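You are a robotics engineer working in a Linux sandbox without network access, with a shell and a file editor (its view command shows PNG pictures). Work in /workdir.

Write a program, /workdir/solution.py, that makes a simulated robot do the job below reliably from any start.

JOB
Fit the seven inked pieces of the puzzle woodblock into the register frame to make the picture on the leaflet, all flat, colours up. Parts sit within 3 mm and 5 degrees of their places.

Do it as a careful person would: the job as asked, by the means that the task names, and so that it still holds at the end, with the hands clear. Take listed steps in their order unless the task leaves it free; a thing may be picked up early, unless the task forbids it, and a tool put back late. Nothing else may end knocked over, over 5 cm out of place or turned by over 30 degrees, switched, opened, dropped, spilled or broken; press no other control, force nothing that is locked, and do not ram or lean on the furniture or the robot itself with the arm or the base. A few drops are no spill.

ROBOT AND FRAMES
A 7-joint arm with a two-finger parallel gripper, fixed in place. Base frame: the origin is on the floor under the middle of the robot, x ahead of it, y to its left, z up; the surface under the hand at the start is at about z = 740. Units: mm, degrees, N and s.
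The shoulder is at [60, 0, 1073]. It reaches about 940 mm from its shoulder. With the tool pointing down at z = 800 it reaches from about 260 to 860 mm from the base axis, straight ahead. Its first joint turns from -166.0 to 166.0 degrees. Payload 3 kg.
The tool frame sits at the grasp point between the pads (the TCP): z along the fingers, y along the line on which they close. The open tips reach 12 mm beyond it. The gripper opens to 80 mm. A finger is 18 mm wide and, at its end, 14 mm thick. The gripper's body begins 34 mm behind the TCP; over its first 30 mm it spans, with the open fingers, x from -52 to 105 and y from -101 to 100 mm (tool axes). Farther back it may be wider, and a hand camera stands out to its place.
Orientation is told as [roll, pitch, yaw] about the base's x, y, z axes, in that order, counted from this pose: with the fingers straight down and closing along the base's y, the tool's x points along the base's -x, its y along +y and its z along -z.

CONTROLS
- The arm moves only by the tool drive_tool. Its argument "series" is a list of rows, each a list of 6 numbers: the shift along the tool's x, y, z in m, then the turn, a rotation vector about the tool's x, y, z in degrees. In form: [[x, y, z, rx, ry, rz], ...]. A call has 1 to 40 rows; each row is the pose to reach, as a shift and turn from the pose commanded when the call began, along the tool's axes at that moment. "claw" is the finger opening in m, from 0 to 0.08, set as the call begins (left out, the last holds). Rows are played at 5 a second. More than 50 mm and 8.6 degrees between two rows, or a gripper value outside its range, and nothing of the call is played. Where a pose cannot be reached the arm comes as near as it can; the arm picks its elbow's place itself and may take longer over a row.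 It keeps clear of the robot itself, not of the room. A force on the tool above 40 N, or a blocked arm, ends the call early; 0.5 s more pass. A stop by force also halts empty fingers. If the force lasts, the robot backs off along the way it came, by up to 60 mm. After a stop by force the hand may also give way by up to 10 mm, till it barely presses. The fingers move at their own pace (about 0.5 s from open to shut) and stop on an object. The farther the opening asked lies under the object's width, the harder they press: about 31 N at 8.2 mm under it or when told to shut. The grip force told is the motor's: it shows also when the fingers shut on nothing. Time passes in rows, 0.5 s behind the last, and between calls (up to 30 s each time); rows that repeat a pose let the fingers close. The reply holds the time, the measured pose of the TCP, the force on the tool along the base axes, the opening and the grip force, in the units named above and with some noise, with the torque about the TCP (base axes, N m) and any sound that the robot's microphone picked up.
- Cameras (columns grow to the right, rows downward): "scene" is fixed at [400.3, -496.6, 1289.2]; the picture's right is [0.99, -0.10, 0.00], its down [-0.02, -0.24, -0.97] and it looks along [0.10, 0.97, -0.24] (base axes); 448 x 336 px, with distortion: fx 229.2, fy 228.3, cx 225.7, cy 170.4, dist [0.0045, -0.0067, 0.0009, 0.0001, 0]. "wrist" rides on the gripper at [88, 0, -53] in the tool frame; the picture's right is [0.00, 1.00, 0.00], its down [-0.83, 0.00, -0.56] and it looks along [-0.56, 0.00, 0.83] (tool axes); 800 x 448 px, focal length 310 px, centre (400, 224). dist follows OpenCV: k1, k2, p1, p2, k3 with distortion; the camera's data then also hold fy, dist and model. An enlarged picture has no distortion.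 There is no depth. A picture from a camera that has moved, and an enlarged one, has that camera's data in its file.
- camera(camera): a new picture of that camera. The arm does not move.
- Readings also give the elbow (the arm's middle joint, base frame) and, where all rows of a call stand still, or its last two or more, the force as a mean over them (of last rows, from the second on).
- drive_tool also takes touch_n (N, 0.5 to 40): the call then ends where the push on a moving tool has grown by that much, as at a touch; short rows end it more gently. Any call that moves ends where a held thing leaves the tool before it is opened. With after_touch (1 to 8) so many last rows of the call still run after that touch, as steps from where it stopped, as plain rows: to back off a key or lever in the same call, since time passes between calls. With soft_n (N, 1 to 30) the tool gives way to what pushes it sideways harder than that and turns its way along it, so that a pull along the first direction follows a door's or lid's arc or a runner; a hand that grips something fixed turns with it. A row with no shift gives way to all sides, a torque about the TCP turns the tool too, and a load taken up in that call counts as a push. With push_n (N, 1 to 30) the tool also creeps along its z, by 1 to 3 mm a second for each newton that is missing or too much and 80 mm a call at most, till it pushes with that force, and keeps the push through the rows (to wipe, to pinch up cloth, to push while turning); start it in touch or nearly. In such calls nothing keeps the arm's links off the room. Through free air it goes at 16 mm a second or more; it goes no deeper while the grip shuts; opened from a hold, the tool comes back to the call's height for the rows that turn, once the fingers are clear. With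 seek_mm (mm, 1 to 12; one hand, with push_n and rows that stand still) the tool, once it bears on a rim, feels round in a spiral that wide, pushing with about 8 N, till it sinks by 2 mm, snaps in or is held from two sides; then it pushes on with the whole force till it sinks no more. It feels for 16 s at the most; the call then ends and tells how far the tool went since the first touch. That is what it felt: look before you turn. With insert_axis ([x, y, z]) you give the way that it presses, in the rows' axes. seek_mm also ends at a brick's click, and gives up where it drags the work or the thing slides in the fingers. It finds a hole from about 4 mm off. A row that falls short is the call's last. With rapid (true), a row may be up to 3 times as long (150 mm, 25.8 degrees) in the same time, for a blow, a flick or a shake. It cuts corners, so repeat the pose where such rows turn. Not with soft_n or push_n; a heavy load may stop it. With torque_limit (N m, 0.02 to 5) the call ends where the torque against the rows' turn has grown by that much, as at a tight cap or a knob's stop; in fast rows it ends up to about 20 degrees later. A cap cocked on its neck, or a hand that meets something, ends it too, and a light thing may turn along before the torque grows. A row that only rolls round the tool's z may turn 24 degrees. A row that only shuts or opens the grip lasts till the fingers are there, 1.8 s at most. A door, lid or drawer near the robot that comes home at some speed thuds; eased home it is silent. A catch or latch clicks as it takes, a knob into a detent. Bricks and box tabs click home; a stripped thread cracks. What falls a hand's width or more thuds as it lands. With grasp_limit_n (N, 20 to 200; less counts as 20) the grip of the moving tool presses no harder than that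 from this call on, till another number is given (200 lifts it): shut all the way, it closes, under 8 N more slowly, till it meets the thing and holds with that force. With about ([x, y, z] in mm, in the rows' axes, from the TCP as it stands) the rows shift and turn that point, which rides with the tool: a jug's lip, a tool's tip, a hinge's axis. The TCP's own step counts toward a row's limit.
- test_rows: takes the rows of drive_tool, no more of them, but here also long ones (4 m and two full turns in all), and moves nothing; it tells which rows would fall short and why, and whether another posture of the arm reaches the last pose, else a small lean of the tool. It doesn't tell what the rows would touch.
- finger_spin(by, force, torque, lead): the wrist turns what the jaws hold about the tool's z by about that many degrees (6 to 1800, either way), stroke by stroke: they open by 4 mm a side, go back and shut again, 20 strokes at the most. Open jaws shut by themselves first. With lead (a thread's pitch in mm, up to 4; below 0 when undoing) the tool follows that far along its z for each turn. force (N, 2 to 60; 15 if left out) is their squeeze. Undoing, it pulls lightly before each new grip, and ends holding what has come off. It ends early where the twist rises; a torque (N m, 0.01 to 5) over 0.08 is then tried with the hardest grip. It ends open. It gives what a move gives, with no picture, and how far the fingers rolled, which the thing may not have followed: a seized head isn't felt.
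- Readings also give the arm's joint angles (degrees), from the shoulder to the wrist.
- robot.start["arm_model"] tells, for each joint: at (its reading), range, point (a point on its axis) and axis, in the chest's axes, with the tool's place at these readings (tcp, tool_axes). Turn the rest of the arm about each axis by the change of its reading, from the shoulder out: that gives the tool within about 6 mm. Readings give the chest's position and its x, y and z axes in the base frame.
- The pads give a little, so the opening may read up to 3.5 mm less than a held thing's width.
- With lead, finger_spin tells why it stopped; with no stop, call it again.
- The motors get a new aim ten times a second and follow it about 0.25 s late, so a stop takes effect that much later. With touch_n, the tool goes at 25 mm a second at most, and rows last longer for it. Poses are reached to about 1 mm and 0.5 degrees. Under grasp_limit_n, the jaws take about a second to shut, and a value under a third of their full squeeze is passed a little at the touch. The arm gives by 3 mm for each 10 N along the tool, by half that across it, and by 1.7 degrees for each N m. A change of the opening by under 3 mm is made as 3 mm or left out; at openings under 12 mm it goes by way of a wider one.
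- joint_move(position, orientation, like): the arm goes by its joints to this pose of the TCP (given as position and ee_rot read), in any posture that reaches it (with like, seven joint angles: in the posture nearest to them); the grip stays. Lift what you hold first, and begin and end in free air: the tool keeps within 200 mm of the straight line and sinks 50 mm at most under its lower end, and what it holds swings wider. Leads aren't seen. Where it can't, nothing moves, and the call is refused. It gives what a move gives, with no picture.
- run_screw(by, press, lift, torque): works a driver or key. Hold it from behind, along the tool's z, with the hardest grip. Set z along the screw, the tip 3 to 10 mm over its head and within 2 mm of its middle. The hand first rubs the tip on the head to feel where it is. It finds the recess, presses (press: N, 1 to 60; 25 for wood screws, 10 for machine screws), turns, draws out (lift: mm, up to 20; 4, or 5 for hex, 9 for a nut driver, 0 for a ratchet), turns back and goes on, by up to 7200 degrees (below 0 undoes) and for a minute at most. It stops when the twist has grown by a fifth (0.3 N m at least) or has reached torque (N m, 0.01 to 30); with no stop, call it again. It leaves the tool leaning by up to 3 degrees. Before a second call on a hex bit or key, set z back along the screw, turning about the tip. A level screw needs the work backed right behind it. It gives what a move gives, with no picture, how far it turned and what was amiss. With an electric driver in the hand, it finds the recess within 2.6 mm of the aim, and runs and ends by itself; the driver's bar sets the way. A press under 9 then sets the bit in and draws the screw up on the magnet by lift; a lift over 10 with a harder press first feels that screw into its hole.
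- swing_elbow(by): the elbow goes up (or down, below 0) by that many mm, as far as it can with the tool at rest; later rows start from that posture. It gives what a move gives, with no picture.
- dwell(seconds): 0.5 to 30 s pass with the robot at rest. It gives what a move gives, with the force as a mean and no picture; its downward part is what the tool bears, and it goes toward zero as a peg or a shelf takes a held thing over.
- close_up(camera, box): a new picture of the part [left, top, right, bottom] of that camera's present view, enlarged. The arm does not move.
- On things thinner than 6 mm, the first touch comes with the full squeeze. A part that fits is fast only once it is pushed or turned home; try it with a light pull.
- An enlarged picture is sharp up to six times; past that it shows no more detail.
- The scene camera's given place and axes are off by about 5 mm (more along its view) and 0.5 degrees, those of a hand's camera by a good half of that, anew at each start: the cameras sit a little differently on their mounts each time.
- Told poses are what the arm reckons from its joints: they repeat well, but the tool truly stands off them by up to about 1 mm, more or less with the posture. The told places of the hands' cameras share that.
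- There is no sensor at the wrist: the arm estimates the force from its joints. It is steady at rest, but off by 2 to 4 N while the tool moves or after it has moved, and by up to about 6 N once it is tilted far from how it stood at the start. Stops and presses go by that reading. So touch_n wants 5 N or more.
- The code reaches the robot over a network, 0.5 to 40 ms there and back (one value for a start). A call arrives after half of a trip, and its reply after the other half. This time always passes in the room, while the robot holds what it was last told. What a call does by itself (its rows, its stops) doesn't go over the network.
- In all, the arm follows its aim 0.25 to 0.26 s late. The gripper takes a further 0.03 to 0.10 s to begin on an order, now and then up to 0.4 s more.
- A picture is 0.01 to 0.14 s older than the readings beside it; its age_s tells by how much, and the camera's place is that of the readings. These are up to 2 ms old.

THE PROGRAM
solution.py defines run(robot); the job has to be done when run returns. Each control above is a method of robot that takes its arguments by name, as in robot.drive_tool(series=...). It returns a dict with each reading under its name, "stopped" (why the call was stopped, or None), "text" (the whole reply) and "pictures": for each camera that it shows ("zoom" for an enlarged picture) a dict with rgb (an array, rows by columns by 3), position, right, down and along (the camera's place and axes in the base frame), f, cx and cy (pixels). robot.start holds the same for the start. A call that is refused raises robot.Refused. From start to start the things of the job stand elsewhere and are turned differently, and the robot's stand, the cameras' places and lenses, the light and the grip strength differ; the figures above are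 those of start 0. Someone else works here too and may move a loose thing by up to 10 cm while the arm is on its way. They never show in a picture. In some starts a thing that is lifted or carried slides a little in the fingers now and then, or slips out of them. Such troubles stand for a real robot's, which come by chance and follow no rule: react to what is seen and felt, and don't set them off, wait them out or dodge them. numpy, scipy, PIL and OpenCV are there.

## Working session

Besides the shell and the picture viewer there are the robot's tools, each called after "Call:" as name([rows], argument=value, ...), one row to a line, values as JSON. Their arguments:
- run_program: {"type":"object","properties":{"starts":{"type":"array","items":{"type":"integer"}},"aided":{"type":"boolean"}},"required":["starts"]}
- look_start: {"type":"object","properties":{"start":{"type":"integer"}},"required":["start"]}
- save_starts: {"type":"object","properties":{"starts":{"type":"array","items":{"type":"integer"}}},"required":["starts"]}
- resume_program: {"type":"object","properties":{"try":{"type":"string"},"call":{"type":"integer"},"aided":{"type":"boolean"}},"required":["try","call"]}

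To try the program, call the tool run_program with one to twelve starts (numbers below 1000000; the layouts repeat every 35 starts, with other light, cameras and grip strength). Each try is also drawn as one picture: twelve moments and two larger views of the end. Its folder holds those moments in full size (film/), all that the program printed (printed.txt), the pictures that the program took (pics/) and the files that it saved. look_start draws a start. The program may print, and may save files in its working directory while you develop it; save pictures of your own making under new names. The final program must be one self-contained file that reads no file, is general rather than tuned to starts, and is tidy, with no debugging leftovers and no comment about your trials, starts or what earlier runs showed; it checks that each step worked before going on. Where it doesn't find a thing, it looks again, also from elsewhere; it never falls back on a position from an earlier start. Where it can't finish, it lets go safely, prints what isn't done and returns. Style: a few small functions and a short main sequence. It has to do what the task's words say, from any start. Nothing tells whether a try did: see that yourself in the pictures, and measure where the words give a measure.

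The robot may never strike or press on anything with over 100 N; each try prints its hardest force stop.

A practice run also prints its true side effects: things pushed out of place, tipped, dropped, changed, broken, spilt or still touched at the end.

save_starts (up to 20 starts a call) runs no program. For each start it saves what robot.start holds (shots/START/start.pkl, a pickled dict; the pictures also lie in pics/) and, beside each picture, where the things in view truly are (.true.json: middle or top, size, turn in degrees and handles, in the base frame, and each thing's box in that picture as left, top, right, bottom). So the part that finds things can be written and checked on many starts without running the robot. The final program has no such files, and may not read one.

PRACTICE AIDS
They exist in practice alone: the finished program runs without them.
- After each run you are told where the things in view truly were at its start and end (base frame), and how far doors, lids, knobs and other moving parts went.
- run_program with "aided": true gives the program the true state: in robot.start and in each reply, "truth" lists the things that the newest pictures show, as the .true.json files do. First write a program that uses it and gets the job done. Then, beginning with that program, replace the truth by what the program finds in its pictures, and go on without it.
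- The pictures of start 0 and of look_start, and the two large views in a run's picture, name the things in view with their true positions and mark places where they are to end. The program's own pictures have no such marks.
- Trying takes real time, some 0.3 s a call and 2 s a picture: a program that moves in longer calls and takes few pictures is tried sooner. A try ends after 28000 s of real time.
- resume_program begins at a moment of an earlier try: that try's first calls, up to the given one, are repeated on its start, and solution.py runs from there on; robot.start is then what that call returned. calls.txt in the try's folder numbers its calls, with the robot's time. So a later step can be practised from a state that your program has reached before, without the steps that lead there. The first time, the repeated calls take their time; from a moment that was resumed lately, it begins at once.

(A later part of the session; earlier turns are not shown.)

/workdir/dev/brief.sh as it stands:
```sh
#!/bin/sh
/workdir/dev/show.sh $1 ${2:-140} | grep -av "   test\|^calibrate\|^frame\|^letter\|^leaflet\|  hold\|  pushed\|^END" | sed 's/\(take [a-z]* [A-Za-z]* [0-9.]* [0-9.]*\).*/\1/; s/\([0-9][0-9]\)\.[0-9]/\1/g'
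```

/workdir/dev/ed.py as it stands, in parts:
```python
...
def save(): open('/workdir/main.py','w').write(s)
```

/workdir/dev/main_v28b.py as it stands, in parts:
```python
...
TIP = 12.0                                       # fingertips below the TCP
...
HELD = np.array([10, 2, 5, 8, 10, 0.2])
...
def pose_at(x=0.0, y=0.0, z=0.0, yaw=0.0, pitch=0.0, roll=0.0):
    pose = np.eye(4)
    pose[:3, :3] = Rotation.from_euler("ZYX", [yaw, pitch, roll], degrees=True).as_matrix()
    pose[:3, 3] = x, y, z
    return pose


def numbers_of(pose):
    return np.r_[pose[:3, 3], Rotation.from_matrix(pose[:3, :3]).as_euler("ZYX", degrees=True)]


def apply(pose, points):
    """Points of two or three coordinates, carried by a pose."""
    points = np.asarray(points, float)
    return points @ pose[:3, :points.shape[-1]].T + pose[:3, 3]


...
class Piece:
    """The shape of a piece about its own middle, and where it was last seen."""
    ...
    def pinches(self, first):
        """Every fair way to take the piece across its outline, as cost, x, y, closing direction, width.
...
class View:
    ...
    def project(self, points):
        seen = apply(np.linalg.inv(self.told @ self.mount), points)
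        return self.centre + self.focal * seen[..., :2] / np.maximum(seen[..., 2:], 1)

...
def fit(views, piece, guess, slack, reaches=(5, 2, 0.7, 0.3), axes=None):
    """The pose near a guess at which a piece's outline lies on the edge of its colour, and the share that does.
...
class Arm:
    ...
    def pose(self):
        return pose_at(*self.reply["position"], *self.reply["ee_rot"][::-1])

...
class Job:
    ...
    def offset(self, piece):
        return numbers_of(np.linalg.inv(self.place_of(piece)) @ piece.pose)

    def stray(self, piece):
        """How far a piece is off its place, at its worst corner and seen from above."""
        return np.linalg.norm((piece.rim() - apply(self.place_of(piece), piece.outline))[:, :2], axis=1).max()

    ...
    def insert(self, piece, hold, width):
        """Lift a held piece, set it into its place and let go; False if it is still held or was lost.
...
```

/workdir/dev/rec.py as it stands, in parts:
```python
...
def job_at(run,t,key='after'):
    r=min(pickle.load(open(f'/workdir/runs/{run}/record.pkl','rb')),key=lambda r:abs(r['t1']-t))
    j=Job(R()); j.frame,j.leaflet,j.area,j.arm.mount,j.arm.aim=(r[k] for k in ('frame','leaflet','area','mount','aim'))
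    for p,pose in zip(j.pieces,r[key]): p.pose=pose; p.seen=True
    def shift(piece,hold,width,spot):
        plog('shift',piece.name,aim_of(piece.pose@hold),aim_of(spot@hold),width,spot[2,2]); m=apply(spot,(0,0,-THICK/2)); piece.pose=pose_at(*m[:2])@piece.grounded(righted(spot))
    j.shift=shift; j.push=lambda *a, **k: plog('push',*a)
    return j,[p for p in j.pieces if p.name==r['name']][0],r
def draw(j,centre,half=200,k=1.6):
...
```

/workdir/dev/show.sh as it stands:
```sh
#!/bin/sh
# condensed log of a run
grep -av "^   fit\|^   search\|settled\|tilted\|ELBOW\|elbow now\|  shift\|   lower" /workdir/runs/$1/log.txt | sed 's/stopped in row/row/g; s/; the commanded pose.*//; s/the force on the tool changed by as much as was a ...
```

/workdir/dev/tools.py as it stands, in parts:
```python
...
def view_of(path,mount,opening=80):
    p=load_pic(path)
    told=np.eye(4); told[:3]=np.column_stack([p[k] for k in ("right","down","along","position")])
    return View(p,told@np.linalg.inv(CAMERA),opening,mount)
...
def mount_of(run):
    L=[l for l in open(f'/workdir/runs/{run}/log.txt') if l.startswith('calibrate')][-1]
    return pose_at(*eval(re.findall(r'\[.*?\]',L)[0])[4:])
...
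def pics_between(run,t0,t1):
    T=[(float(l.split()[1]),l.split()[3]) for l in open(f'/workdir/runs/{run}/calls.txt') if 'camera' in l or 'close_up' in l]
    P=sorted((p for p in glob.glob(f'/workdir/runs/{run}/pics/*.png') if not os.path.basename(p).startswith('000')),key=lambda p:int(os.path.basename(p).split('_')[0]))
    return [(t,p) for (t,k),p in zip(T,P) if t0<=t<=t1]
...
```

```bash
cd /workdir && cat > /tmp/a.py <<'E'
import sys; sys.path.insert(0,'/workdir/dev')
from rec import *
ims=[]
for run,t in (('029_start5',504),('029_start5',553),('029_start5',1550),('028_start0',992),('028_start16',298)):
    j,p,r=job_at(run,t)
    print(run,t,p.name,np.round(j.offset(p),1),j.stray(p),len(p.pinches(0)))
    ims.append(draw(j,p.pose[:3,3],130,1.5))
cv2.imwrite('/workdir/dev/v.png',np.vstack([np.hstack(ims[:3]),np.hstack(ims[3:]+[ims[0]*0])]))
print(np.round(np.array(Piece('headland').pinches(0)),1))
E
python3 /tmp/a.py; for s in 10 1 2 7 17 20; do echo == $s; dev/brief.sh 029_start$s 110 | grep -a "topple\|rake\|slid\|SETB\|NA \|False\|press" ; done
```

```text
029_start5 504 headland [-31.1  18.2   0.  -23.3   0.   -0. ] 48.30207840119669 43
029_start5 553 headland [-33.4   8.5   0.  -24.6   0.    0. ] 43.88718569350195 43
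029_start5 1550 headland [-36.7   2.1   0.1  -9.7   0.    0. ] 39.86480298657663 43
028_start0 992 cloud [  0.7 127.7 -32.1  83.4  -0.  180. ] 190.73233310755268 46
028_start16 298 headland [ 126.5  166.6  -32.4 -174.2    0.   180. ] 275.09682900840335 43
[[ 10.   -8.5  -2.3  96.   28.8]
 [ 10.   19.9   0.2 114.   36.8]
 [ 70.5  23.4   5.2  70.   43.3]
 [ 93.8 -14.7  -0.4  70.   35.2]
 [ 94.1 -19.7   0.2  70.   33.2]
 [ 23.8  30.4   5.2  80.   40.1]
 [ 15.8  25.8   6.   80.   40.1]
 [ 48.1  -8.9  -1.5  80.   33.7]
 [ 35.6 -13.6  -1.3  80.   32.4]
 [ 41.  -18.4  -1.2  80.   31. ]
 [ 61.1 -23.1  -1.   80.   29.7]
 [ 25.1  27.1   5.2  90.   40.6]
 [ 74.7  -1.2  -1.1  90.   31.7]
 [ 19.   -5.9  -2.   90.   30.7]
 [ 11.4 -10.6  -2.2  90.   30.2]
 [ 10.9 -15.3  -2.5  90.   29.7]
 [ 23.  -20.1  -2.7  90.   29.2]
 [ 71.2 -24.8  -3.1  90.   28.6]
 [ 29.7  30.4   5.2 100.   40. ]
 [ 37.5  25.7   4.3 100.   40. ]
 [ 48.9   7.2   0.8 100.   28.8]
 [ 15.5   2.5  -0.1 100.   27.9]
 [ 13.7  -2.1  -1.  100.   28.7]
 [  5.5  -6.7  -1.8 100.   28.8]
 [  5.8 -11.4  -2.6 100.   28.8]
 [  8.6 -16.   -3.4 100.   28.8]
 [ 14.9 -20.7  -4.2 100.   28.8]
 [ 82.3 -25.4  -4.9 100.   28.3]
 [ 18.9  24.3   2.6 110.   37.8]
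 [ 76.9  19.8   0.5 110.   37. ]
 [ 68.3  -0.8  -0.  110.   31. ]
 [ 26.3  -5.7  -0.6 110.   30.4]
 [ 12.4 -10.4  -1.9 110.   30.2]
 [  8.3 -15.1  -3.5 110.   30. ]
 [ 21.4 -19.7  -5.  110.   29.8]
 [ 85.  -24.3  -6.5 110.   29.3]
 [ 24.8  22.4   1.8 120.   38. ]
 [ 79.   -9.1  -1.9 120.   34.4]
 [ 32.8 -13.8  -3.5 120.   33.2]
 [ 38.7 -18.3  -5.4 120.   32.2]
 [ 68.  -22.8  -7.4 120.   31.2]
 [ 90.  -16.8  -5.6 130.   36.5]
 [ 86.8 -21.1  -7.7 130.   34.5]]
== 10
  NA [570 283 780 -37 0 0] [-0.2 -0.1 2.1 -0.1 0.1 0] row 6: TOUCH
  NA [558 279 758 52 0 0] [0 -0.7 2.3 -0.1 -0.2 0.2] row 8: TOUCH
  take hull False 80 69
   slid 0.1
   slid 0.4
  rake headland [523 477 776 43 0 0] [487 442 776 43 0 0]
  NA [487 442 776 43 0 0] [14 14 1.7 0.2 -0.6 -0.1] row 13: TOUCH
  NA [537 416 776 49 0 0] [6.8 7.7 0.9 0.2 -0.3 -0.1] row 9: TOUCH
  NA [537 416 776 49 0 0] [7.2 7.1 0 0 0.2 0.1] row 7: TOUCH
  NA [537 416 776 49 0 0] [5.5 8.3 -0.4 0.1 0.2 -0.2] row 8: TOUCH
  NA [537 416 776 49 0 0] [7.0 7.0 0.5 0.1 -0.3 0.1] row 7: TOUCH
  press headland [493 436 789 45 0 0]
  NA [493 436 778 45 0 0] [0.2 0.5 6.3 -0.2 0.1 0] row 11: TOUCH
  rake headland [544 438 776 42 0 0] [510 402 776 42 0 0]
  NA [510 402 776 42 0 0] [25 27 1.0 0 -0.1 0.1] row 8: TOUCH
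  NA [537 416 776 49 0 0] [6.8 7.4 -0.4 0.1 0 -0.1] row 7: TOUCH
  NA [537 416 776 49 0 0] [6.5 7.1 -0.5 0 -0.3 -0.1] row 8: TOUCH
  NA [537 416 776 49 0 0] [6.0 8.1 0.4 -0.1 0.1 0.2] row 7: TOUCH
  NA [537 416 776 49 0 0] [6.8 7.0 0.4 0.4 -0.2 -0.1] row 7: TOUCH
  press headland [499 420 789 43 0 0]
  NA [499 420 778 43 0 0] [-0.3 0.8 6.5 -0.4 0.1 0.1] row 11: TOUCH
  NA [534 419 776 61 0 0] [3.7 4.9 0.4 -0.1 -0.5 -0.1] row 13: TOUCH
  NA [537 416 776 49 0 0] [5.9 7.7 -0.3 0.4 0 -0.1] row 7: TOUCH
  NA [537 416 776 49 0 0] [6.4 7.4 0 0 0.1 0.1] row 7: TOUCH
  NA [537 416 776 49 0 0] [6.3 7.4 0.5 -0.1 0.1 -0.1] row 7: TOUCH
  press headland [522 393 789 40 0 0]
  NA [522 393 778 40 0 0] [0.2 0.3 6.3 -0.1 0.1 0.1] row 11: TOUCH
  NA [534 419 776 61 0 0] [3.3 5.3 0 -0.1 0 -0.1] row 11: TOUCH
  NA [537 416 776 49 0 0] [4.9 6.0 0.3 0.5 -0.1 0.1] row 8: TOUCH
  NA [537 416 776 49 0 0] [4.6 6.2 0.3 0 -0.3 -0.1] row 8: TOUCH
  NA [537 416 776 49 0 0] [5.1 6.0 -0.3 0 0.1 0] row 8: TOUCH
  press headland [495 428 789 44 0 0]
  NA [495 428 778 44 0 0] [0.9 0.3 6.1 -0.3 0 0.1] None [-0.8 1.0 13] J [63 38 -18 111 21 
  NA [534 419 776 61 0 0] [2.7 3.5 1.6 0 -0.6 0.2] row 12: TOUCH
  NA [537 416 776 49 0 0] [3.4 3.3 1.2 0 -0.3 0] row 8: TOUCH
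  NA [537 416 776 49 0 0] [1.6 1.7 0.8 0 0 -0.3] row 9: TOUCH
  press headland [496 418 789 43 0 0]
  NA [496 418 778 43 0 0] [0.4 0.3 6.2 0.1 -0.2 0.2] None [-2.6 -1.1 16] J [62 37 -18 113 21
  rake hull [478 506 776 48 0 0] [450 466 776 48 0 0]
  NA [450 466 776 48 0 0] [19 29 0.6 0 0 -0.5] row 7: TOUCH
  press hull [463 434 789 47 0 0]
  NA [463 434 778 47 0 0] [0 1.2 6.4 -0.1 -0.3 0.1] None [-2.1 -3.5 15] J [65 36 -17 115 20.
   slid 0.3
  NA [473 461 784 51 -0.5 -0.2] [-0.3 -0.4 2.5 -0.1 -0.1 0] row 9: TOUCH
SETBACK sail
   slid 0.5
  rake sky [481 776 763 240 46 0] [463 730 763 240 46 0]
  NA [481 776 763 240 46 0] [0 -0.4 5.7 0 0 0] row 8: TOUCH
   slid 0.6
  NA [685 333 807 -76 45 0] [26 12 -0.3 90 -60 -0.3] row 4: SLIP
  NA [539 425 810 140 0 0] [53 -39 -0.8 -34 0.2 0] row 10: SLIP
SETBACK sun
   slid 0.2
   slid 0.4
== 1
  NA [572 428 807 135 0 0] [-156 204 -0.3 -38 0 -0.2] row 5: SLIP
  rake hull [407 775 765 245 25 0] [381 733 765 245 25 0]
   slid 0.1
   slid 0.1
  topple sail [480 332 792 110 0 0] [446 319 802 110 0 0]
   slid 0.2
  rake sky [536 740 764 239 42 0] [502 705 764 239 42 0]
  NA [426 655 795 95 0 0] [0 -0.5 0 0 -0.1 0.1] row 4: SLIP
   slid 0.1
  NA [768 273 799 89 0 0] [-0.1 -0.1 0.4 0 0 -0.2] row 4: SLIP
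   slid 0.1
   slid 0.2
== 2
   slid 0.1
   slid 0.1
   slid 2.2
   slid 1.2
  NA [446 191 770 160 0 0] [-0.2 0.6 0.9 0 0.2 0] row 6: TOUCH
SETBACK sail
   slid 1.7
   slid 0.2
   slid 0.3
   slid 0.6
  rake cloud [622 686 763 226 46 0] [618 647 763 226 46 0]
   slid 0.2
== 7
   slid 0.4
  NA [561 -104 807 -90 0 0] [-99 -275 0.5 67 0 -0.2] row 3: SLIP
   slid 0.3
  NA [581 -234 770 173 0 0] [1.2 0.1 2.4 -0.1 0.1 0] row 6: TOUCH
  topple headland [582 -257 775 173 0 0] [578 -294 788 173 0 0]
   slid 0.1
  rake sail [793 -426 766 151 25 0] [749 -402 766 151 25 0]
   slid 0.3
   slid 0.1
   slid 0.4
  rake cloud [685 -29 807 -0.4 0 0] [635 -24 807 -0.4 0 0]
  NA [635 -24 807 -0.4 0 0] [34 -5.2 3.1 0 -0.6 -0.2] row 8: TOUCH
  NA [521 88 770 23 -8.0 0] [-0.1 0.9 0 -0.2 0 0] row 6: TOUCH
   slid 0.1
== 17
   slid 0.5
   slid 0.4
  NA [463 8.3 761 6.4 10 0] [0.1 0.4 0.3 0.1 -0.1 0] row 6: TOUCH
   slid 0.2
  NA [449 -11 773 -2.6 -24 0] [0.9 -1.3 10 0 0.3 -0.2] None [-1.5 -1.1 1.6] J [0.9 24 -2.4 164 -
  NA [625 -22 793 -1.1 0 -4.2] [-0.1 -0.6 4.1 -0.1 0 -0.1] row 5: TOUCH
   slid 0.2
SETBACK sun
   slid 0.5
  topple cloud [598 177 786 22 0 0] [584 212 797 22 0 0]
   slid 0.3
== 20
   slid 0.2
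   slid 2.7
   slid 2.5
   slid 0.1
  rake sky [735 560 765 220 35 0] [692 536 765 220 35 0]
   slid 0.1
   slid 0.3
   slid 0.2
```

View /workdir/dev/v.png

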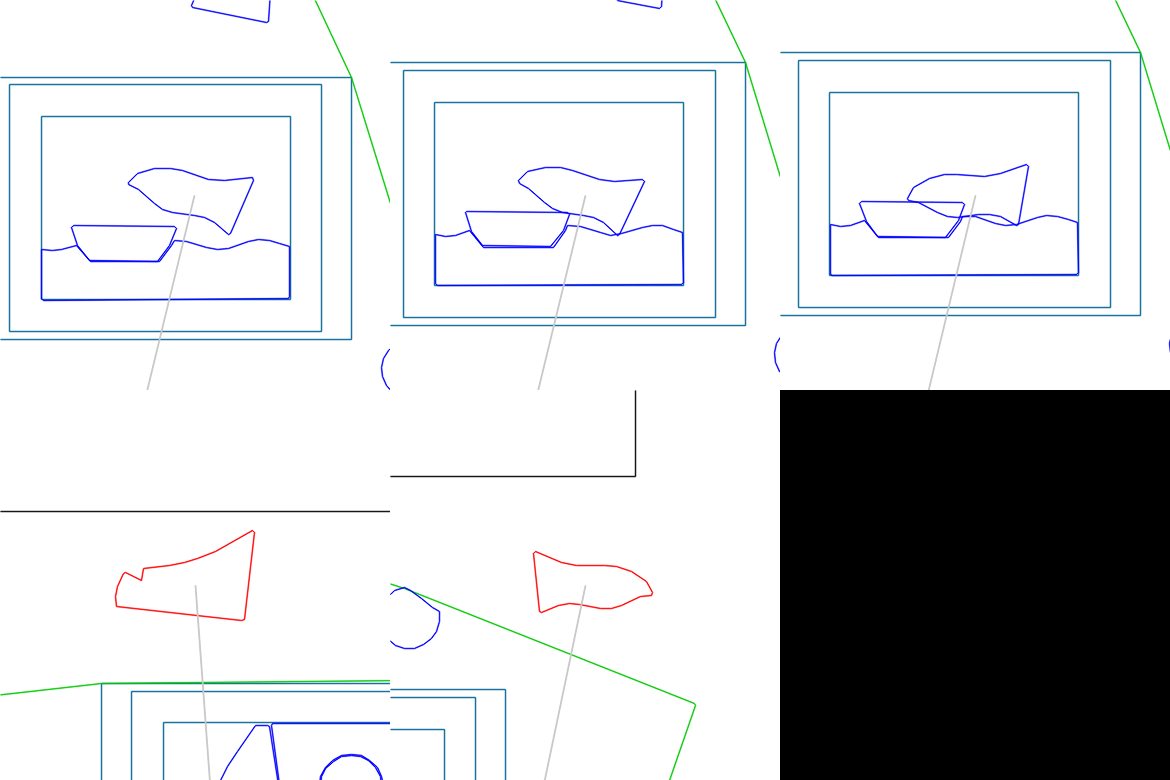

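```bash
cd /workdir && dev/brief.sh 029_start10 120 | grep -av "  NA " | sed -n '14,110p'
```

```text
LOCATED hull [557 277 752 -37 0 89]  t 241
  fetch hull up 0 -> 0 [564 286 754 -37 0 0] -> [711 200 754 -37 0 0] 23
  take hull True 23 23
LOCATED hull [703 191 752 -37 -0.1 89]  t 305
  fetch hull up 0 -> 0.8 [704 192 758 52 -14 0] -> [739 173 767 142 45 0] 69
  take hull True 68 69
LOCATED hull [737 174 762 53 0 0]  t 335
  take hull True 22 23
   slid 0.1
LOCATED hull [460 446 771 -46 0 0]  t 384
LOCATED sea [451 238 762 163 0 0]  t 390
  take sea True 34 34
DROP sea 20 0
  LOST sea [503 389 805] 416
LOCATED sea [464 411 780 -42 4.0 -10]  t 464
  take sea True 34 34
   slid 0.4
LOCATED sea [466 409 771 -47 0 0]  t 512
  push hull 90 3.8
  after push hull [-0.3 0.2 0 -0.1 0 0]
LOCATED headland [277 498 763 -65 0 0]  t 541
  take headland True 27 28
DROP headland 20 0
  LOST headland [498 415 809] 561
LOCATED headland [515 425 772 -82 0 0]  t 609
  rake headland [523 477 776 43 0 0] [487 442 776 43 0 0]
LOCATED headland [513 415 772 -52 0 0]  t 659
  push headland 96 9.5
  after push headland [-19 5.6 0.1 -6.5 0 0]
  push headland 96 9.5
  after push headland [-18 6.3 0 -7.9 0 0]
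  push headland 96 9.1
  after push headland [-18 6.4 0 -8.1 0 0]
  push headland 96 9.1
  press headland [493 436 789 45 0 0]
LOCATED headland [514 416 772 -55 0 0]  t 763
  push hull 102 11
  after push hull [-0.9 -0.2 0 -2.4 0 0]
  push hull 162 0.7
  after push hull [0.4 -0.5 0 -2.1 0 0]
  rake headland [544 438 776 42 0 0] [510 402 776 42 0 0]
LOCATED headland [514 416 772 -54 0 0]  t 861
  push headland 96 9.1
  after push headland [-18 6.7 -0.1 -8.6 0 0]
  push headland 96 8.9
  after push headland [-18 6.8 0 -8.7 0 0]
  push headland 96 9.2
  after push headland [-18 6.6 -0.1 -8.7 0 0]
  push headland 96 9.0
  press headland [499 420 789 43 0 0]
LOCATED headland [514 417 772 -55 0 0]  t 966
  push hull 102 10
  after push hull [-0.4 -0.7 0 -1.4 0 0]
  push headland 108 9.7
  after push headland [-16 4.5 0 -3.7 0 0]
  push headland 96 9.0
  after push headland [-16 4.5 0 -3.6 0 0]
  push headland 96 9.2
  after push headland [-15 4.5 0.1 -3.5 0 0]
  push headland 96 8.8
  press headland [522 393 789 40 0 0]
LOCATED headland [514 413 772 -50 0 0]  t 1097
  push hull 102 15
  after push hull [-1.7 -0.9 0 -1.2 0 0]
  push hull 162 1.3
  after push hull [0.5 -1.4 0 0 0 0]
  push headland 108 8.7
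  after push headland [-12 4.3 -0.2 -3.8 0 0]
  push headland 96 7.1
  after push headland [-12 4.1 0 -3.7 0 0]
  push headland 96 7.0
  after push headland [-12 4.5 0 -3.8 0 0]
  push headland 96 7.3
  press headland [495 428 789 44 0 0]
LOCATED headland [517 410 772 -50 0 0]  t 1252
  push hull 102 9.5
  after push hull [-1.6 -0.2 0 -3.2 0 0]
  push hull 162 1.4
  after push hull [0.5 -0.5 0.1 -2.6 0 0]
  push headland 108 7.2
  after push headland [-9.3 2.5 -0.1 -1.7 0 0]
  push headland 96 4.9
  after push headland [-7.1 0.8 0.1 0 0 0]
  push headland 96 3.3
  after push headland [-4.7 0.3 0.2 -0.2 0 0]
  push headland 96 1.3
  press headland [496 418 789 43 0 0]
LOCATED headland [519 400 771 -46 0 0]  t 1407
  push headland 96 0.2
  after push headland [-3.1 -0.5 0 0 0 0]
LOCATED hull [464 454 771 -81 0 0]  t 1464
  rake hull [478 506 776 48 0 0] [450 466 776 48 0 0]
LOCATED hull [463 450 772 -68 0 0]  t 1512
  push hull 102 13
  after push hull [-0.7 -0.4 0 -2.6 0 0]
  push headland 102 3.9
  after push headland [-0.3 0 0.1 -2.0 0 0]
```

```bash
cd /workdir && grep -a -B28 -A3 "SETBACK sail" runs/029_start2/log.txt | grep -av "search" | cut -c1-170 | head -5; awk '/take sail/{f=1} f' runs/029_start2/log.txt | grep -a "take\|hold\|slid\|shift [0-9]\|lower\|NOT ARR\|SETB\|LOCATED\|settled" | cut -c1-150 | head -50; echo; awk '/take sun/{f=1} f' runs/029_start17/log.txt | grep -a "take\|hold\|slid\|shift [0-9]\|lower\|NOT ARR\|SETB\|LOCATED\|settled" | cut -c1-150 | head -50
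```

```text
   settled 2 [0.25, 0.09, 0.01, 0.0, -0.16, 0.08]
   fit sail 1 sight 0.75 share 0.87 rms 0.49 shift [-1.33, -1.99, 5.08, -0.18, -1.31, -0.26]
   slid 2.22
  hold [-1.15, -21.2, 1.93, -81.95, 1.58, 0.29]
   fit headland 1 sight 0.71 share 1.0 rms 0.26 shift [0.4, 0.5, 0.03, 0.02, 0.0, 0.02]
  take sail True 70.0 71.2 42.8 [0.35, -0.41, 0.54, -0.18, -0.34, 0.0]
LOCATED sail [616.63, 248.23, 772.32, -117.83, -0.01, 0.01] offset [-4.55, 6.34, 0.07, -32.67, -0.01, 0.01] t 449.9
   settled 0 [0.22, 0.29, 0.06, 0.09, -0.0, 0.03]
  take sail True 47.0 48.15 43.1 [0.02, 0.09, 0.47, 0.09, -0.0, 0.03]
LOCATED sail [461.79, 179.09, 763.71, -117.82, 0.05, 0.04] offset [51.28, -153.78, -8.54, -32.66, 0.05, 0.04] t 477.8
   settled 0 [-0.21, -0.16, 0.11, -0.15, -0.28, -0.33]
  take sail True 50.8 52.2 43.1 [-0.33, -0.07, 0.61, -0.15, -0.28, -0.33]
  hold [-3.31, -20.31, 7.04, -82.14, 0.26, 0.02]
  shift 769.1 [0.0, 0.77] 2.06
   settled 2 [0.25, 0.09, 0.01, 0.0, -0.16, 0.08]
   slid 2.22
  hold [-1.15, -21.2, 1.93, -81.95, 1.58, 0.29]
  shift 769.1 [0.0, 0.77] 2.06
   settled 1 [-0.13, -0.08, -0.48, -0.08, -0.08, 0.01]
   slid 1.21
  NOT ARRIVED [446.06, 191.08, 770.1, 160.15, 0.0, 0.0] [-0.26, 0.62, 0.9, -0.05, 0.2, 0.0] stopped in row 6: the force on the tool changed by as much
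SETBACK sail
LOCATED sail [462.15, 179.64, 763.72, -117.47, 0.05, 0.05] offset [50.76, -153.38, -8.53, -32.31, 0.05, 0.05] t 540.9
   settled 0 [0.17, -0.06, 0.31, -0.02, 0.02, 0.18]
  take sail True 50.6 52.2 42.9 [0.55, -0.17, 0.11, -0.02, 0.02, 0.28]
  hold [-3.35, -19.23, 6.56, -81.32, 1.76, 0.09]
  shift 769.1 [0.0, 1.17] 2.57
   settled 2 [0.08, 0.13, -0.31, -0.22, 0.14, -0.19]
   slid 1.74
  hold [-3.65, -19.48, 6.98, -82.23, -0.26, 0.09]
  shift 769.1 [0.0, 1.17] 2.57
   settled 3 [-0.04, -0.26, 0.37, -0.01, 0.16, -0.09]
   slid 0.23
   lower [0.26, 0.14, 0.47, -360.01, 0.16, -0.09] [-1.2, 0.5, -0.3]
   lower [1.02, 0.22, 0.07, -360.01, 0.16, -0.09] [-1.6, 0.3, -0.1]
   lower [-0.38, -0.18, 0.09, -360.01, 0.16, -0.09] [-1.6, -0.7, -0.5]
LOCATED sail [609.41, 242.1, 772.63, -85.97, 0.05, 0.02] offset [0.95, -1.37, 0.38, -0.81, 0.05, 0.02] t 594.9
LOCATED sky [602.9, 420.68, 763.56, 34.52, -0.06, -0.0] offset [-235.48, -10.7, -8.69, 119.68, -0.06, -0.0] t 644.1
   settled 1 [-0.41, 0.44, -0.1, 0.06, 0.08, -0.03]
  take sky True 21.8 22.4 43.6 [-0.14, 0.33, -0.4, 0.06, 0.08, -0.03]
LOCATED sky [626.71, 149.46, 790.24, -90.3, -3.56, -17.78] offset [36.78, -9.85, 17.99, -5.14, -3.56, -17.78] t 716.5
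   settled 0 [-0.35, -0.05, -0.32, -0.13, -0.16, -0.27]
  take sky True 21.8 22.4 42.9 [0.15, -0.06, 0.13, -0.13, 0.24, 0.03]
  hold [10.61, 14.12, 4.21, 179.94, -0.3, -0.57]
  shift 769.1 [0.77, 1.33] 2.0
   settled 0 [0.03, 0.08, -0.36, 0.02, -0.1, 0.07]
   slid 0.31
   lower [0.03, -0.02, -0.26, 0.02, -0.1, 0.07] [-2.1, 0.2, -1.9]
   lower [-0.62, 0.19, -0.16, 0.02, -0.1, 0.07] [-2.1, -0.4, -2.1]
   lower [0.18, 0.09, 0.34, 0.02, -0.1, 0.07] [-2.1, -0.2, -1.3]
LOCATED sky [632.88, 187.39, 772.65, -85.11, 0.02, 0.04] offset [-0.49, -0.5, 0.4, 0.05, 0.02, 0.04] t 753.1
LOCATED sun [828.6, -151.27, 763.68, 44.07, -0.04, -0.05] offset [343.28, 180.79, -8.57, 129.23, -0.04, -0.05] t 760.2
   settled 1 [-0.1, 0.11, -0.12, -0.16, -0.06, -0.13]
  take sun True 34.6 35.8 42.6 [-0.52, -0.09, -0.32, -0.16, -0.06, -0.13]
LOCATED sun [609.8, 175.22, 788.89, -87.28, 1.89, 37.93] offset [-0.5, -9.7, 16.64, -2.12, 1.89, 37.93] t 849.4

  take sun True 34.6 35.8 35.7 [-0.13, 0.39, 0.21, -0.13, 0.24, 0.13]
LOCATED sun [641.59, -45.62, 788.72, 65.69, 14.86, -3.4] offset [-5.3, -0.87, 16.33, 156.88, 14.86, -3.4] t 934.2
   settled 0 [0.1, 0.21, 0.11, 0.17, 0.14, 0.22]
  take sun True 38.2 35.8 35.4 [-0.24, 0.04, -0.18, 0.17, 0.14, 0.22]
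SETBACK sun
LOCATED sun [567.61, -156.17, 763.7, -139.31, 0.04, 0.05] offset [106.76, -72.54, -8.69, -48.13, 0.04, 0.05] t 1019.1
   settled 0 [-0.07, -0.53, 0.22, 0.35, 0.04, 0.15]
  take sun True 34.6 35.8 36.2 [-0.09, -0.13, -0.18, 0.35, 0.04, 0.15]
  hold [-1.05, 0.77, 7.94, -172.28, 1.11, 0.21]
  shift 769.1 [-0.77, -0.87] 0.63
   settled 2 [-0.19, -0.18, 0.27, 0.16, -0.11, -0.01]
   slid 0.51
  shift 758.0 [-0.37, -0.77] 0.41
   lower [0.01, 0.12, 0.17, 0.16, -0.11, -0.01] [1.8, -0.5, 2.5]
   lower [0.02, 0.52, -0.23, 0.16, -0.11, -0.01] [1.5, -1.3, 2.7]
   lower [-0.28, -0.18, 0.1, 0.16, -0.11, -0.01] [1.1, -0.5, 2.2]
LOCATED sun [641.64, -49.74, 772.84, -91.46, -0.0, 0.03] offset [-1.18, -0.73, 0.45, -0.27, -0.0, 0.03] t 1061.0
LOCATED cloud [608.69, 417.57, 763.55, 67.98, -0.03, -0.04] offset [-362.39, -48.14, -8.84, 159.16, -0.03, -0.04] t 1067.4
   settled 1 [-0.6, -0.06, -0.08, 0.09, -0.08, 0.14]
  take cloud True 49.0 49.9 35.6 [-0.21, -0.17, 0.12, 0.19, -0.08, 0.14]
LOCATED cloud [629.39, 113.69, 776.53, 91.96, -71.1, 64.12] offset [-59.0, -21.16, 4.14, -176.85, -71.1, 64.12] t 1139.7
   settled 1 [-0.54, -0.28, 0.09, 0.09, 0.0, 0.03]
  take cloud True 22.3 23.1 36.1 [-0.3, -0.31, -0.42, 0.09, 0.0, -0.07]
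LOCATED cloud [611.67, 145.45, 760.36, 162.75, -89.85, -50.54] offset [-90.38, -39.54, -12.02, -106.07, -89.85, -50.54] t 1197.7
LOCATED cloud [596.01, 179.86, 763.49, 117.05, -0.0, -0.05] offset [-124.46, -55.9, -8.9, -151.76, -0.0, -0.05] t 1215.2
   settled 0 [-0.37, -0.36, -0.37, -0.2, 0.08, -0.09]
  take cloud True 49.1 49.9 35.8 [-0.09, 0.12, 0.33, -0.2, -0.02, -0.09]
  hold [0.7, 20.37, 6.09, -119.92, -0.35, -0.09]
  shift 769.1 [-2.33, 1.17] 2.02
   settled 2 [0.2, 0.04, -0.28, -0.1, 0.05, -0.11]
   slid 0.33
   lower [0.4, 0.04, -0.18, -0.1, 0.05, -0.11] [-1.1, -2.7, 0.7]
   lower [-0.37, 0.03, -0.08, -0.1, 0.05, -0.11] [0.4, -1.1, 1.4]
   lower [0.03, -0.07, -0.22, -0.1, 0.05, -0.11] [1.2, -0.8, 0.8]
LOCATED cloud [648.49, 53.47, 772.42, -91.71, 0.07, 0.07] offset [0.81, -0.83, 0.03, -0.52, 0.07, 0.07] t 1259.9
```

```bash
cd /workdir && cat dev/tools.py; ls runs/029_start2/pics | wc -l; grep -a -n "close_up" runs/029_start2/calls.txt | awk -F'[ ]+' '{print}' | sed -n '20,45p' | cut -c1-120; grep -a -h -B1 "slid" runs/029_start*/log.txt | grep -a "fit\|slid" | paste - - | awk '{print}' | cut -c1-140 | sort | head -60
```

```text
import sys,json,pickle,glob; sys.path.insert(0,'/workdir')
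import main
from main import *
from PIL import Image
np.set_printoptions(suppress=True,linewidth=200)
def load_pic(path):
    d=json.load(open(path.replace('.png','.json'))); d['rgb']=np.array(Image.open(path).convert('RGB')); return d
def view_of(path,mount,opening=80):
    p=load_pic(path)
    told=np.eye(4); told[:3]=np.column_stack([p[k] for k in ("right","down","along","position")])
    return View(p,told@np.linalg.inv(CAMERA),opening,mount)
import re,os
def mount_of(run):
    L=[l for l in open(f'/workdir/runs/{run}/log.txt') if l.startswith('calibrate')][-1]
    return pose_at(*eval(re.findall(r'\[.*?\]',L)[0])[4:])
def pic_path(run,n): return glob.glob(f'/workdir/runs/{run}/pics/{n:03d}_*.png')[0]
def views_at(run,ns,opening=80):
    m=mount_of(run); return [view_of(pic_path(run,n),m,opening) for n in ns]
def crops(views,point,out,half=90,zoom=3,piece=None,pose=None):
    tiles=[]
    for v in views:
        u=v.project(np.array(point,float)); im=np.nan_to_num(v.rgb).astype(np.uint8)
        M=np.float32([[zoom,0,(half-u[0])*zoom],[0,zoom,(half-u[1])*zoom]])
        t=cv2.warpAffine(im,M,(2*half*zoom,2*half*zoom),flags=cv2.INTER_CUBIC)
        if piece is not None:
            for f,c in ((piece.front,(255,0,0)),(piece.back,(0,0,255))):
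                p=(v.project(apply(pose@f.offset,f.outline))-u+half)*zoom
                cv2.polylines(t,[np.int32(p*16)],True,c,1,cv2.LINE_AA,4)
        tiles.append(t)
    Image.fromarray(np.hstack(tiles)).save(out)
def pics_between(run,t0,t1):
    T=[(float(l.split()[1]),l.split()[3]) for l in open(f'/workdir/runs/{run}/calls.txt') if 'camera' in l or 'close_up' in l]
    P=sorted((p for p in glob.glob(f'/workdir/runs/{run}/pics/*.png') if not os.path.basename(p).startswith('000')),key=lambda p:int(os.path.basename(p).split('_')[0]))
    return [(t,p) for (t,k),p in zip(T,P) if t0<=t<=t1]
def views_in(run,t0,t1,opening=80):
    m=mount_of(run); return [view_of(p,m,opening) for t,p in pics_between(run,t0,t1)]
270
135:135 219.5 s close_up
143:143 229.7 s close_up
158:158 254.8 s close_up
162:162 260.5 s close_up
186:186 298.1 s close_up
193:193 306.6 s close_up
199:199 314.9 s close_up
208:208 328.9 s close_up
212:212 334.6 s close_up
223:223 351.4 s close_up
227:227 357.1 s close_up
239:239 375.0 s close_up
243:243 380.8 s close_up
251:251 390.1 s close_up
265:265 409.9 s close_up
269:269 415.7 s close_up
295:295 457.0 s close_up
311:311 485.5 s close_up
318:318 495.6 s close_up
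323:323 501.5 s close_up
327:327 505.4 s close_up
339:339 524.8 s close_up
343:343 530.5 s close_up
355:355 548.8 s close_up
362:362 559.0 s close_up
367:367 565.0 s close_up
   fit cloud 1 sight 0.47 share 0.97 rms 0.15 shift [-0.03, 0.38, -0.1, 0.05, -0.0, -0.02]	   slid 0.44
   fit cloud 1 sight 0.62 share 0.98 rms 0.2 shift [0.03, 0.09, 0.2, -0.04, 0.07, -0.02]	   slid 0.1
   fit cloud 1 sight 0.69 share 0.94 rms 0.21 shift [0.12, -0.32, -0.13, 0.0, -0.04, 0.09]	   slid 0.33
   fit cloud 1 sight 0.69 share 0.96 rms 0.18 shift [0.07, -0.3, 0.27, 0.08, 0.12, 0.19]	   slid 0.29
   fit cloud 1 sight 0.7 share 0.95 rms 0.19 shift [-0.09, -0.13, 0.28, -0.0, 0.07, -0.09]	   slid 0.2
   fit cloud 1 sight 0.7 share 0.99 rms 0.18 shift [0.05, 0.19, -0.33, 0.03, 0.08, 0.17]	   slid 0.27
   fit headland 1 sight 0.54 share 1.0 rms 0.63 shift [-0.39, -0.13, 0.03, 0.11, -0.02, -0.1]	   slid 0.42
   fit headland 1 sight 0.56 share 1.0 rms 0.53 shift [0.09, -0.1, -0.36, 0.13, -0.02, 0.04]	   slid 0.16
   fit headland 1 sight 0.71 share 0.98 rms 0.47 shift [0.07, 0.06, -0.12, -0.08, 0.01, 0.07]	   slid 0.16
   fit hull 1 sight 0.47 share 0.98 rms 0.18 shift [0.15, -0.46, -0.14, 0.01, -0.08, 0.03]	   slid 0.47
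   fit hull 1 sight 0.47 share 0.98 rms 0.35 shift [-0.12, 0.03, 0.33, 0.01, 0.01, -0.1]	   slid 0.13
   fit hull 1 sight 0.52 share 1.0 rms 0.25 shift [-0.0, 0.04, -0.13, 0.02, -0.03, 0.03]	   slid 0.06
   fit hull 1 sight 0.53 share 1.0 rms 0.3 shift [0.11, 0.03, -0.25, -0.19, -0.04, 0.04]	   slid 0.18
   fit sail 1 sight 0.69 share 0.82 rms 0.66 shift [-0.4, -1.12, 4.18, 0.04, -1.2, -0.17]	   slid 1.21
   fit sail 1 sight 0.72 share 0.96 rms 0.65 shift [0.25, 0.14, -0.34, 0.07, 0.06, 0.07]	   slid 0.29
   fit sail 1 sight 0.72 share 0.97 rms 0.57 shift [0.36, -0.03, -0.41, 0.18, -0.1, 0.07]	   slid 0.52
   fit sail 1 sight 0.73 share 0.95 rms 0.58 shift [-1.15, -0.01, 1.22, -1.23, 1.59, 0.07]	   slid 2.73
   fit sail 1 sight 0.75 share 0.87 rms 0.49 shift [-1.33, -1.99, 5.08, -0.18, -1.31, -0.26]	   slid 2.22
   fit sail 1 sight 0.75 share 0.98 rms 0.29 shift [1.01, 0.03, -0.86, 1.26, -1.49, 0.02]	   slid 2.55
   fit sail 1 sight 0.76 share 0.95 rms 0.36 shift [0.07, 0.08, -0.32, 0.09, -0.01, 0.02]	   slid 0.14
   fit sail 1 sight 0.76 share 0.96 rms 0.3 shift [0.12, -0.07, 0.04, 0.2, -0.05, 0.05]	   slid 0.27
   fit sail 1 sight 0.78 share 0.86 rms 0.23 shift [0.2, 0.0, 0.24, 0.21, 0.01, 0.11]	   slid 0.31
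   fit sail 1 sight 0.78 share 0.96 rms 0.22 shift [-0.37, -0.13, 0.41, -0.02, 0.02, -0.19]	   slid 0.36
   fit sail 1 sight 0.78 share 1.0 rms 0.43 shift [-0.21, 0.33, -0.41, 0.9, 2.02, 0.01]	   slid 1.74
   fit sail 1 sight 0.78 share 1.0 rms 0.5 shift [0.18, -0.22, -0.0, -0.03, -0.02, 0.02]	   slid 0.23
   fit sea 1 sight 0.49 share 1.0 rms 0.19 shift [-0.04, 0.14, 0.05, -0.05, 0.02, 0.02]	   slid 0.25
   fit sea 1 sight 0.49 share 1.0 rms 0.23 shift [0.15, 0.3, 0.04, -0.01, -0.07, -0.02]	   slid 0.32
   fit sea 1 sight 0.49 share 1.0 rms 0.24 shift [-0.14, -0.37, -0.02, 0.04, 0.07, -0.1]	   slid 0.5
   fit sea 1 sight 0.49 share 1.0 rms 0.26 shift [0.15, 0.09, -0.22, 0.04, -0.06, 0.01]	   slid 0.19
   fit sea 1 sight 0.49 share 1.0 rms 0.58 shift [-0.07, -0.07, 0.03, -0.03, -0.21, -0.21]	   slid 0.23
   fit sea 1 sight 0.52 share 1.0 rms 0.28 shift [0.1, -0.04, -0.28, 0.06, -0.01, -0.03]	   slid 0.18
   fit sea 1 sight 0.53 share 0.99 rms 0.23 shift [0.07, -0.3, 0.1, -0.1, -0.02, -0.13]	   slid 0.44
   fit sky 1 sight 0.52 share 1.0 rms 0.25 shift [0.19, -0.25, 0.59, -0.03, 0.0, 0.06]	   slid 0.26
   fit sky 1 sight 0.55 share 1.0 rms 0.29 shift [-0.1, 0.17, -0.01, -0.02, -0.0, -0.06]	   slid 0.18
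   fit sky 1 sight 0.55 share 1.0 rms 0.31 shift [-0.11, 0.26, 0.03, 0.03, 0.01, 0.06]	   slid 0.31
   fit sky 1 sight 0.55 share 1.0 rms 0.32 shift [-0.07, -0.04, -0.04, -0.13, 0.02, -0.01]	   slid 0.17
   fit sky 1 sight 0.58 share 0.99 rms 0.38 shift [-0.05, -0.58, -0.05, -0.04, -0.02, 0.04]	   slid 0.62
   fit sky 1 sight 0.6 share 1.0 rms 0.64 shift [-0.08, 0.14, 0.03, -0.04, -0.08, -0.01]	   slid 0.18
   fit sun 1 sight 0.6 share 0.99 rms 0.28 shift [-0.26, -0.11, 0.32, 0.4, 0.27, -0.08]	   slid 0.51
   fit sun 1 sight 0.6 share 1.0 rms 0.3 shift [0.31, 0.15, 0.27, -0.05, -0.16, -0.12]	   slid 0.4
   fit sun 1 sight 0.6 share 1.0 rms 0.31 shift [0.11, 0.32, 0.12, -0.0, -0.09, -0.13]	   slid 0.32
   fit sun 1 sight 0.61 share 1.0 rms 0.22 shift [-0.09, -0.42, 0.21, -0.57, 0.08, 0.01]	   slid 0.62
   fit sun 1 sight 0.61 share 1.0 rms 0.23 shift [0.13, -0.11, 0.19, -0.05, -0.06, 0.02]	   slid 0.2
   fit sun 1 sight 0.64 share 0.98 rms 0.19 shift [0.12, 0.07, 0.12, -0.06, -0.07, -0.0]	   slid 0.18
```

```bash
cd /workdir && cat > /tmp/a.py <<'E'
import sys; sys.path.insert(0,'/workdir/dev')
from tools import *
def plog(*a): print(*[np.round(t, 2).tolist() if isinstance(t, (np.ndarray, float)) else t for t in a])
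main.log=plog
run='029_start2'; p=Piece('sail'); tiles=[]
for t in (495.6,501.5,505.4,559.0,565.0):
    P=[q for q in pics_between(run,t-.05,t+.05) if 'zoom' in q[1]]
    print(t,[q[1][-14:] for q in P])
    v=view_of(P[0][1],mount_of(run),50.8)
    x,y,d,w=p.grips[1]; hold=pose_at(x,y,TIP-p.bite,d-90)
    guess=v.hand@np.linalg.inv(hold)
    pose,share=fit([v],p,guess,HELD,(6,3,1.5,.7,.3),hold)
    plog(numbers_of(np.linalg.inv(pose)@v.hand))
    im=np.nan_to_num(v.rgb).astype(np.uint8).copy()
    cv2.polylines(im,[np.int32(v.project(apply(pose,p.outline))*16)],True,(255,0,0),1,cv2.LINE_AA,4)
    tiles.append(cv2.resize(im,(600,336),interpolation=cv2.INTER_AREA))
tiles.append(tiles[0]*0)
Image.fromarray(np.vstack([np.hstack(tiles[i:i+2]) for i in (0,2,4)])).save('/workdir/dev/v.png')
E
python3 /tmp/a.py
```

```text
495.6 ['s/359_zoom.png']
   fit sail 1 sight 0.82 share 0.99 rms 0.49 shift [-2.3, 0.18, -2.51, 0.17, -0.18, 0.1]
[-3.35, -22.09, 9.5, -82.17, 0.18, -0.1]
501.5 ['s/365_zoom.png']
   fit sail 1 sight 0.77 share 0.87 rms 0.51 shift [-3.39, -1.87, 3.18, -0.08, -1.62, -0.28]
[-1.16, -22.78, 3.74, -81.92, 1.62, 0.28]
505.4 ['s/369_zoom.png']
   fit sail 1 sight 0.82 share 1.0 rms 0.4 shift [-2.31, 0.2, -2.53, 0.21, -0.11, 0.12]
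[-3.36, -22.09, 9.52, -82.21, 0.11, -0.12]
559.0 ['s/406_zoom.png']
   fit sail 1 sight 0.78 share 0.71 rms 0.5 shift [-1.6, 0.01, -1.46, -0.56, -1.72, -0.04]
[-3.25, -21.4, 8.41, -81.43, 1.72, 0.06]
565.0 ['s/411_zoom.png']
   fit sail 1 sight 0.73 share 0.86 rms 0.5 shift [-2.73, -2.07, 4.74, -0.66, -3.79, -0.19]
[-1.06, -21.84, 2.1, -81.33, 3.78, 0.23]
```

View /workdir/dev/v.png

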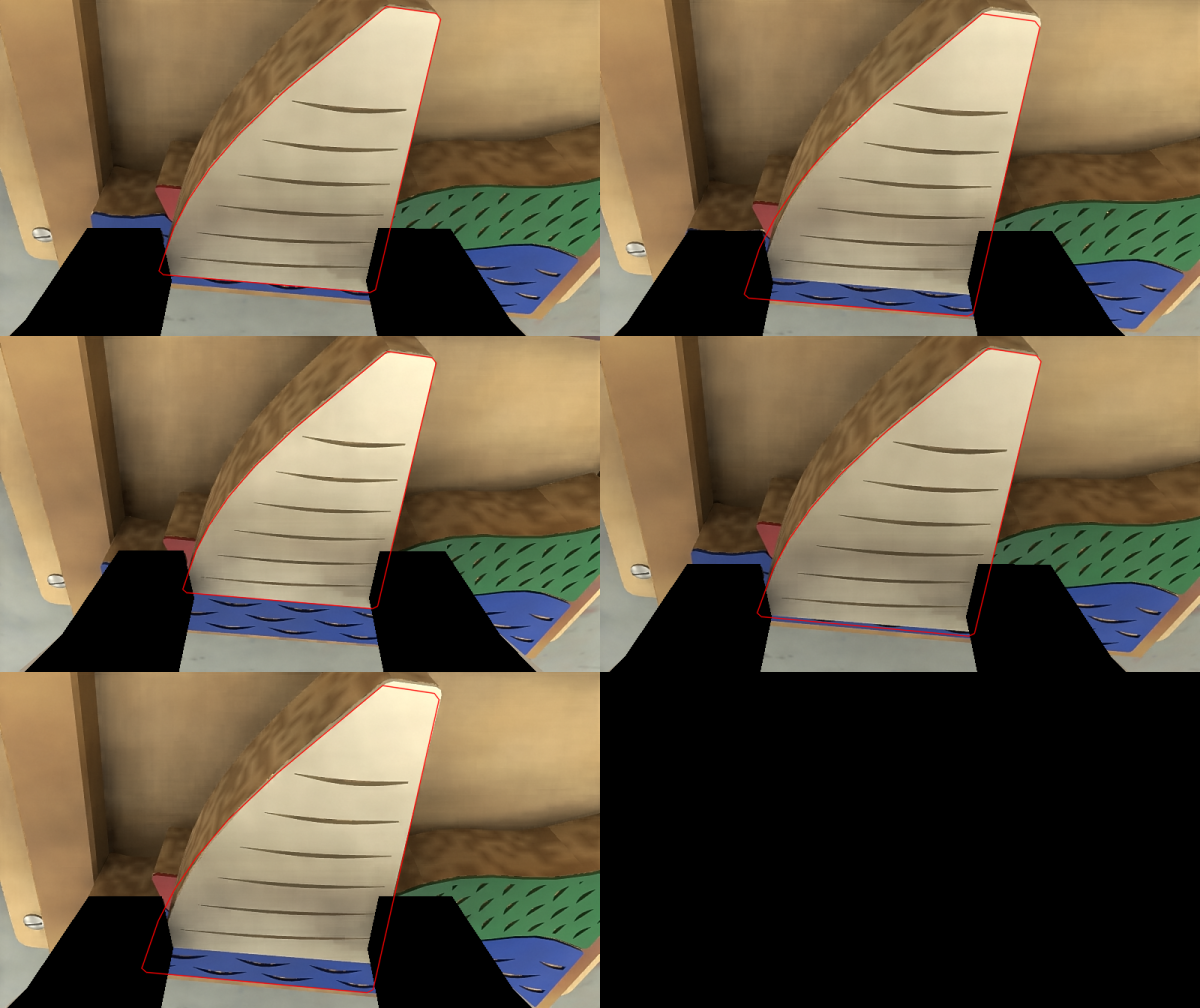

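```bash
cd /workdir && cat > /tmp/a.py <<'E'
import sys; sys.path.insert(0,'/workdir/dev')
from tools import *
def plog(*a): print(*[np.round(t, 2).tolist() if isinstance(t, (np.ndarray, float)) else t for t in a])
main.log=lambda *a:None
run='029_start2'; p=Piece('sail'); tiles=[]
for t in (495.6,501.5,505.4,559.0,565.0):
    P=[q for q in pics_between(run,t-.05,t+.05) if 'zoom' in q[1]]
    v=view_of(P[0][1],mount_of(run),50.8)
    x,y,d,w=p.grips[1]; hold=pose_at(x,y-2,TIP-p.bite+2.5,d-90)
    guess=v.hand@np.linalg.inv(hold); print(t)
    for k in range(4):
        pose,share=fit([v],p,guess,HELD,(6,3,1.5,.7,.3)[k:],hold)
        plog(share,numbers_of(np.linalg.inv(pose)@v.hand))
E
python3 /tmp/a.py; grep -a -B8 -A6 "slid 2.7" runs/029_start20/log.txt | grep -a "sail\|hold\|slid" | cut -c1-130
```

```text
495.6
1.0 [-3.35, -22.08, 9.51, -82.16, 0.2, -0.1]
1.0 [-3.35, -22.08, 9.51, -82.18, 0.15, -0.11]
1.0 [-3.34, -22.09, 9.49, -82.21, 0.08, -0.12]
1.0 [-3.34, -22.1, 9.5, -82.19, 0.12, -0.12]
501.5
0.99 [-3.36, -22.06, 9.54, -82.21, 0.11, -0.12]
0.99 [-3.34, -22.07, 9.53, -82.22, 0.08, -0.13]
0.99 [-3.36, -22.06, 9.54, -82.21, 0.1, -0.12]
0.99 [-3.32, -22.08, 9.51, -82.22, 0.06, -0.16]
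505.4
1.0 [-3.36, -22.09, 9.52, -82.21, 0.11, -0.12]
1.0 [-3.36, -22.09, 9.52, -82.21, 0.11, -0.12]
1.0 [-3.36, -22.09, 9.52, -82.21, 0.11, -0.12]
1.0 [-3.37, -22.09, 9.53, -82.21, 0.13, -0.12]
559.0
0.71 [-3.29, -21.38, 8.5, -81.51, 1.55, 0.07]
0.99 [-3.46, -21.32, 8.92, -82.22, -0.16, 0.04]
0.99 [-3.46, -21.32, 8.92, -82.22, -0.16, 0.04]
1.0 [-3.45, -21.32, 8.91, -82.23, -0.19, 0.03]
565.0
1.0 [-3.44, -21.34, 8.9, -82.27, -0.24, 0.02]
1.0 [-3.44, -21.34, 8.9, -82.27, -0.23, 0.03]
1.0 [-3.44, -21.34, 8.9, -82.27, -0.23, 0.02]
1.0 [-3.44, -21.34, 8.9, -82.27, -0.22, 0.03]
   fit sail 1 sight 0.76 share 0.95 rms 0.28 shift [-1.54, -0.52, 0.87, 0.01, -0.52, 0.04]
  hold [4.78, 7.11, 6.12, 179.99, 0.52, -0.04]
   fit sail 1 sight 0.73 share 0.95 rms 0.58 shift [-1.15, -0.01, 1.22, -1.23, 1.59, 0.07]
   slid 2.73
  hold [3.61, 7.07, 4.92, -178.78, -1.07, -0.13]
```

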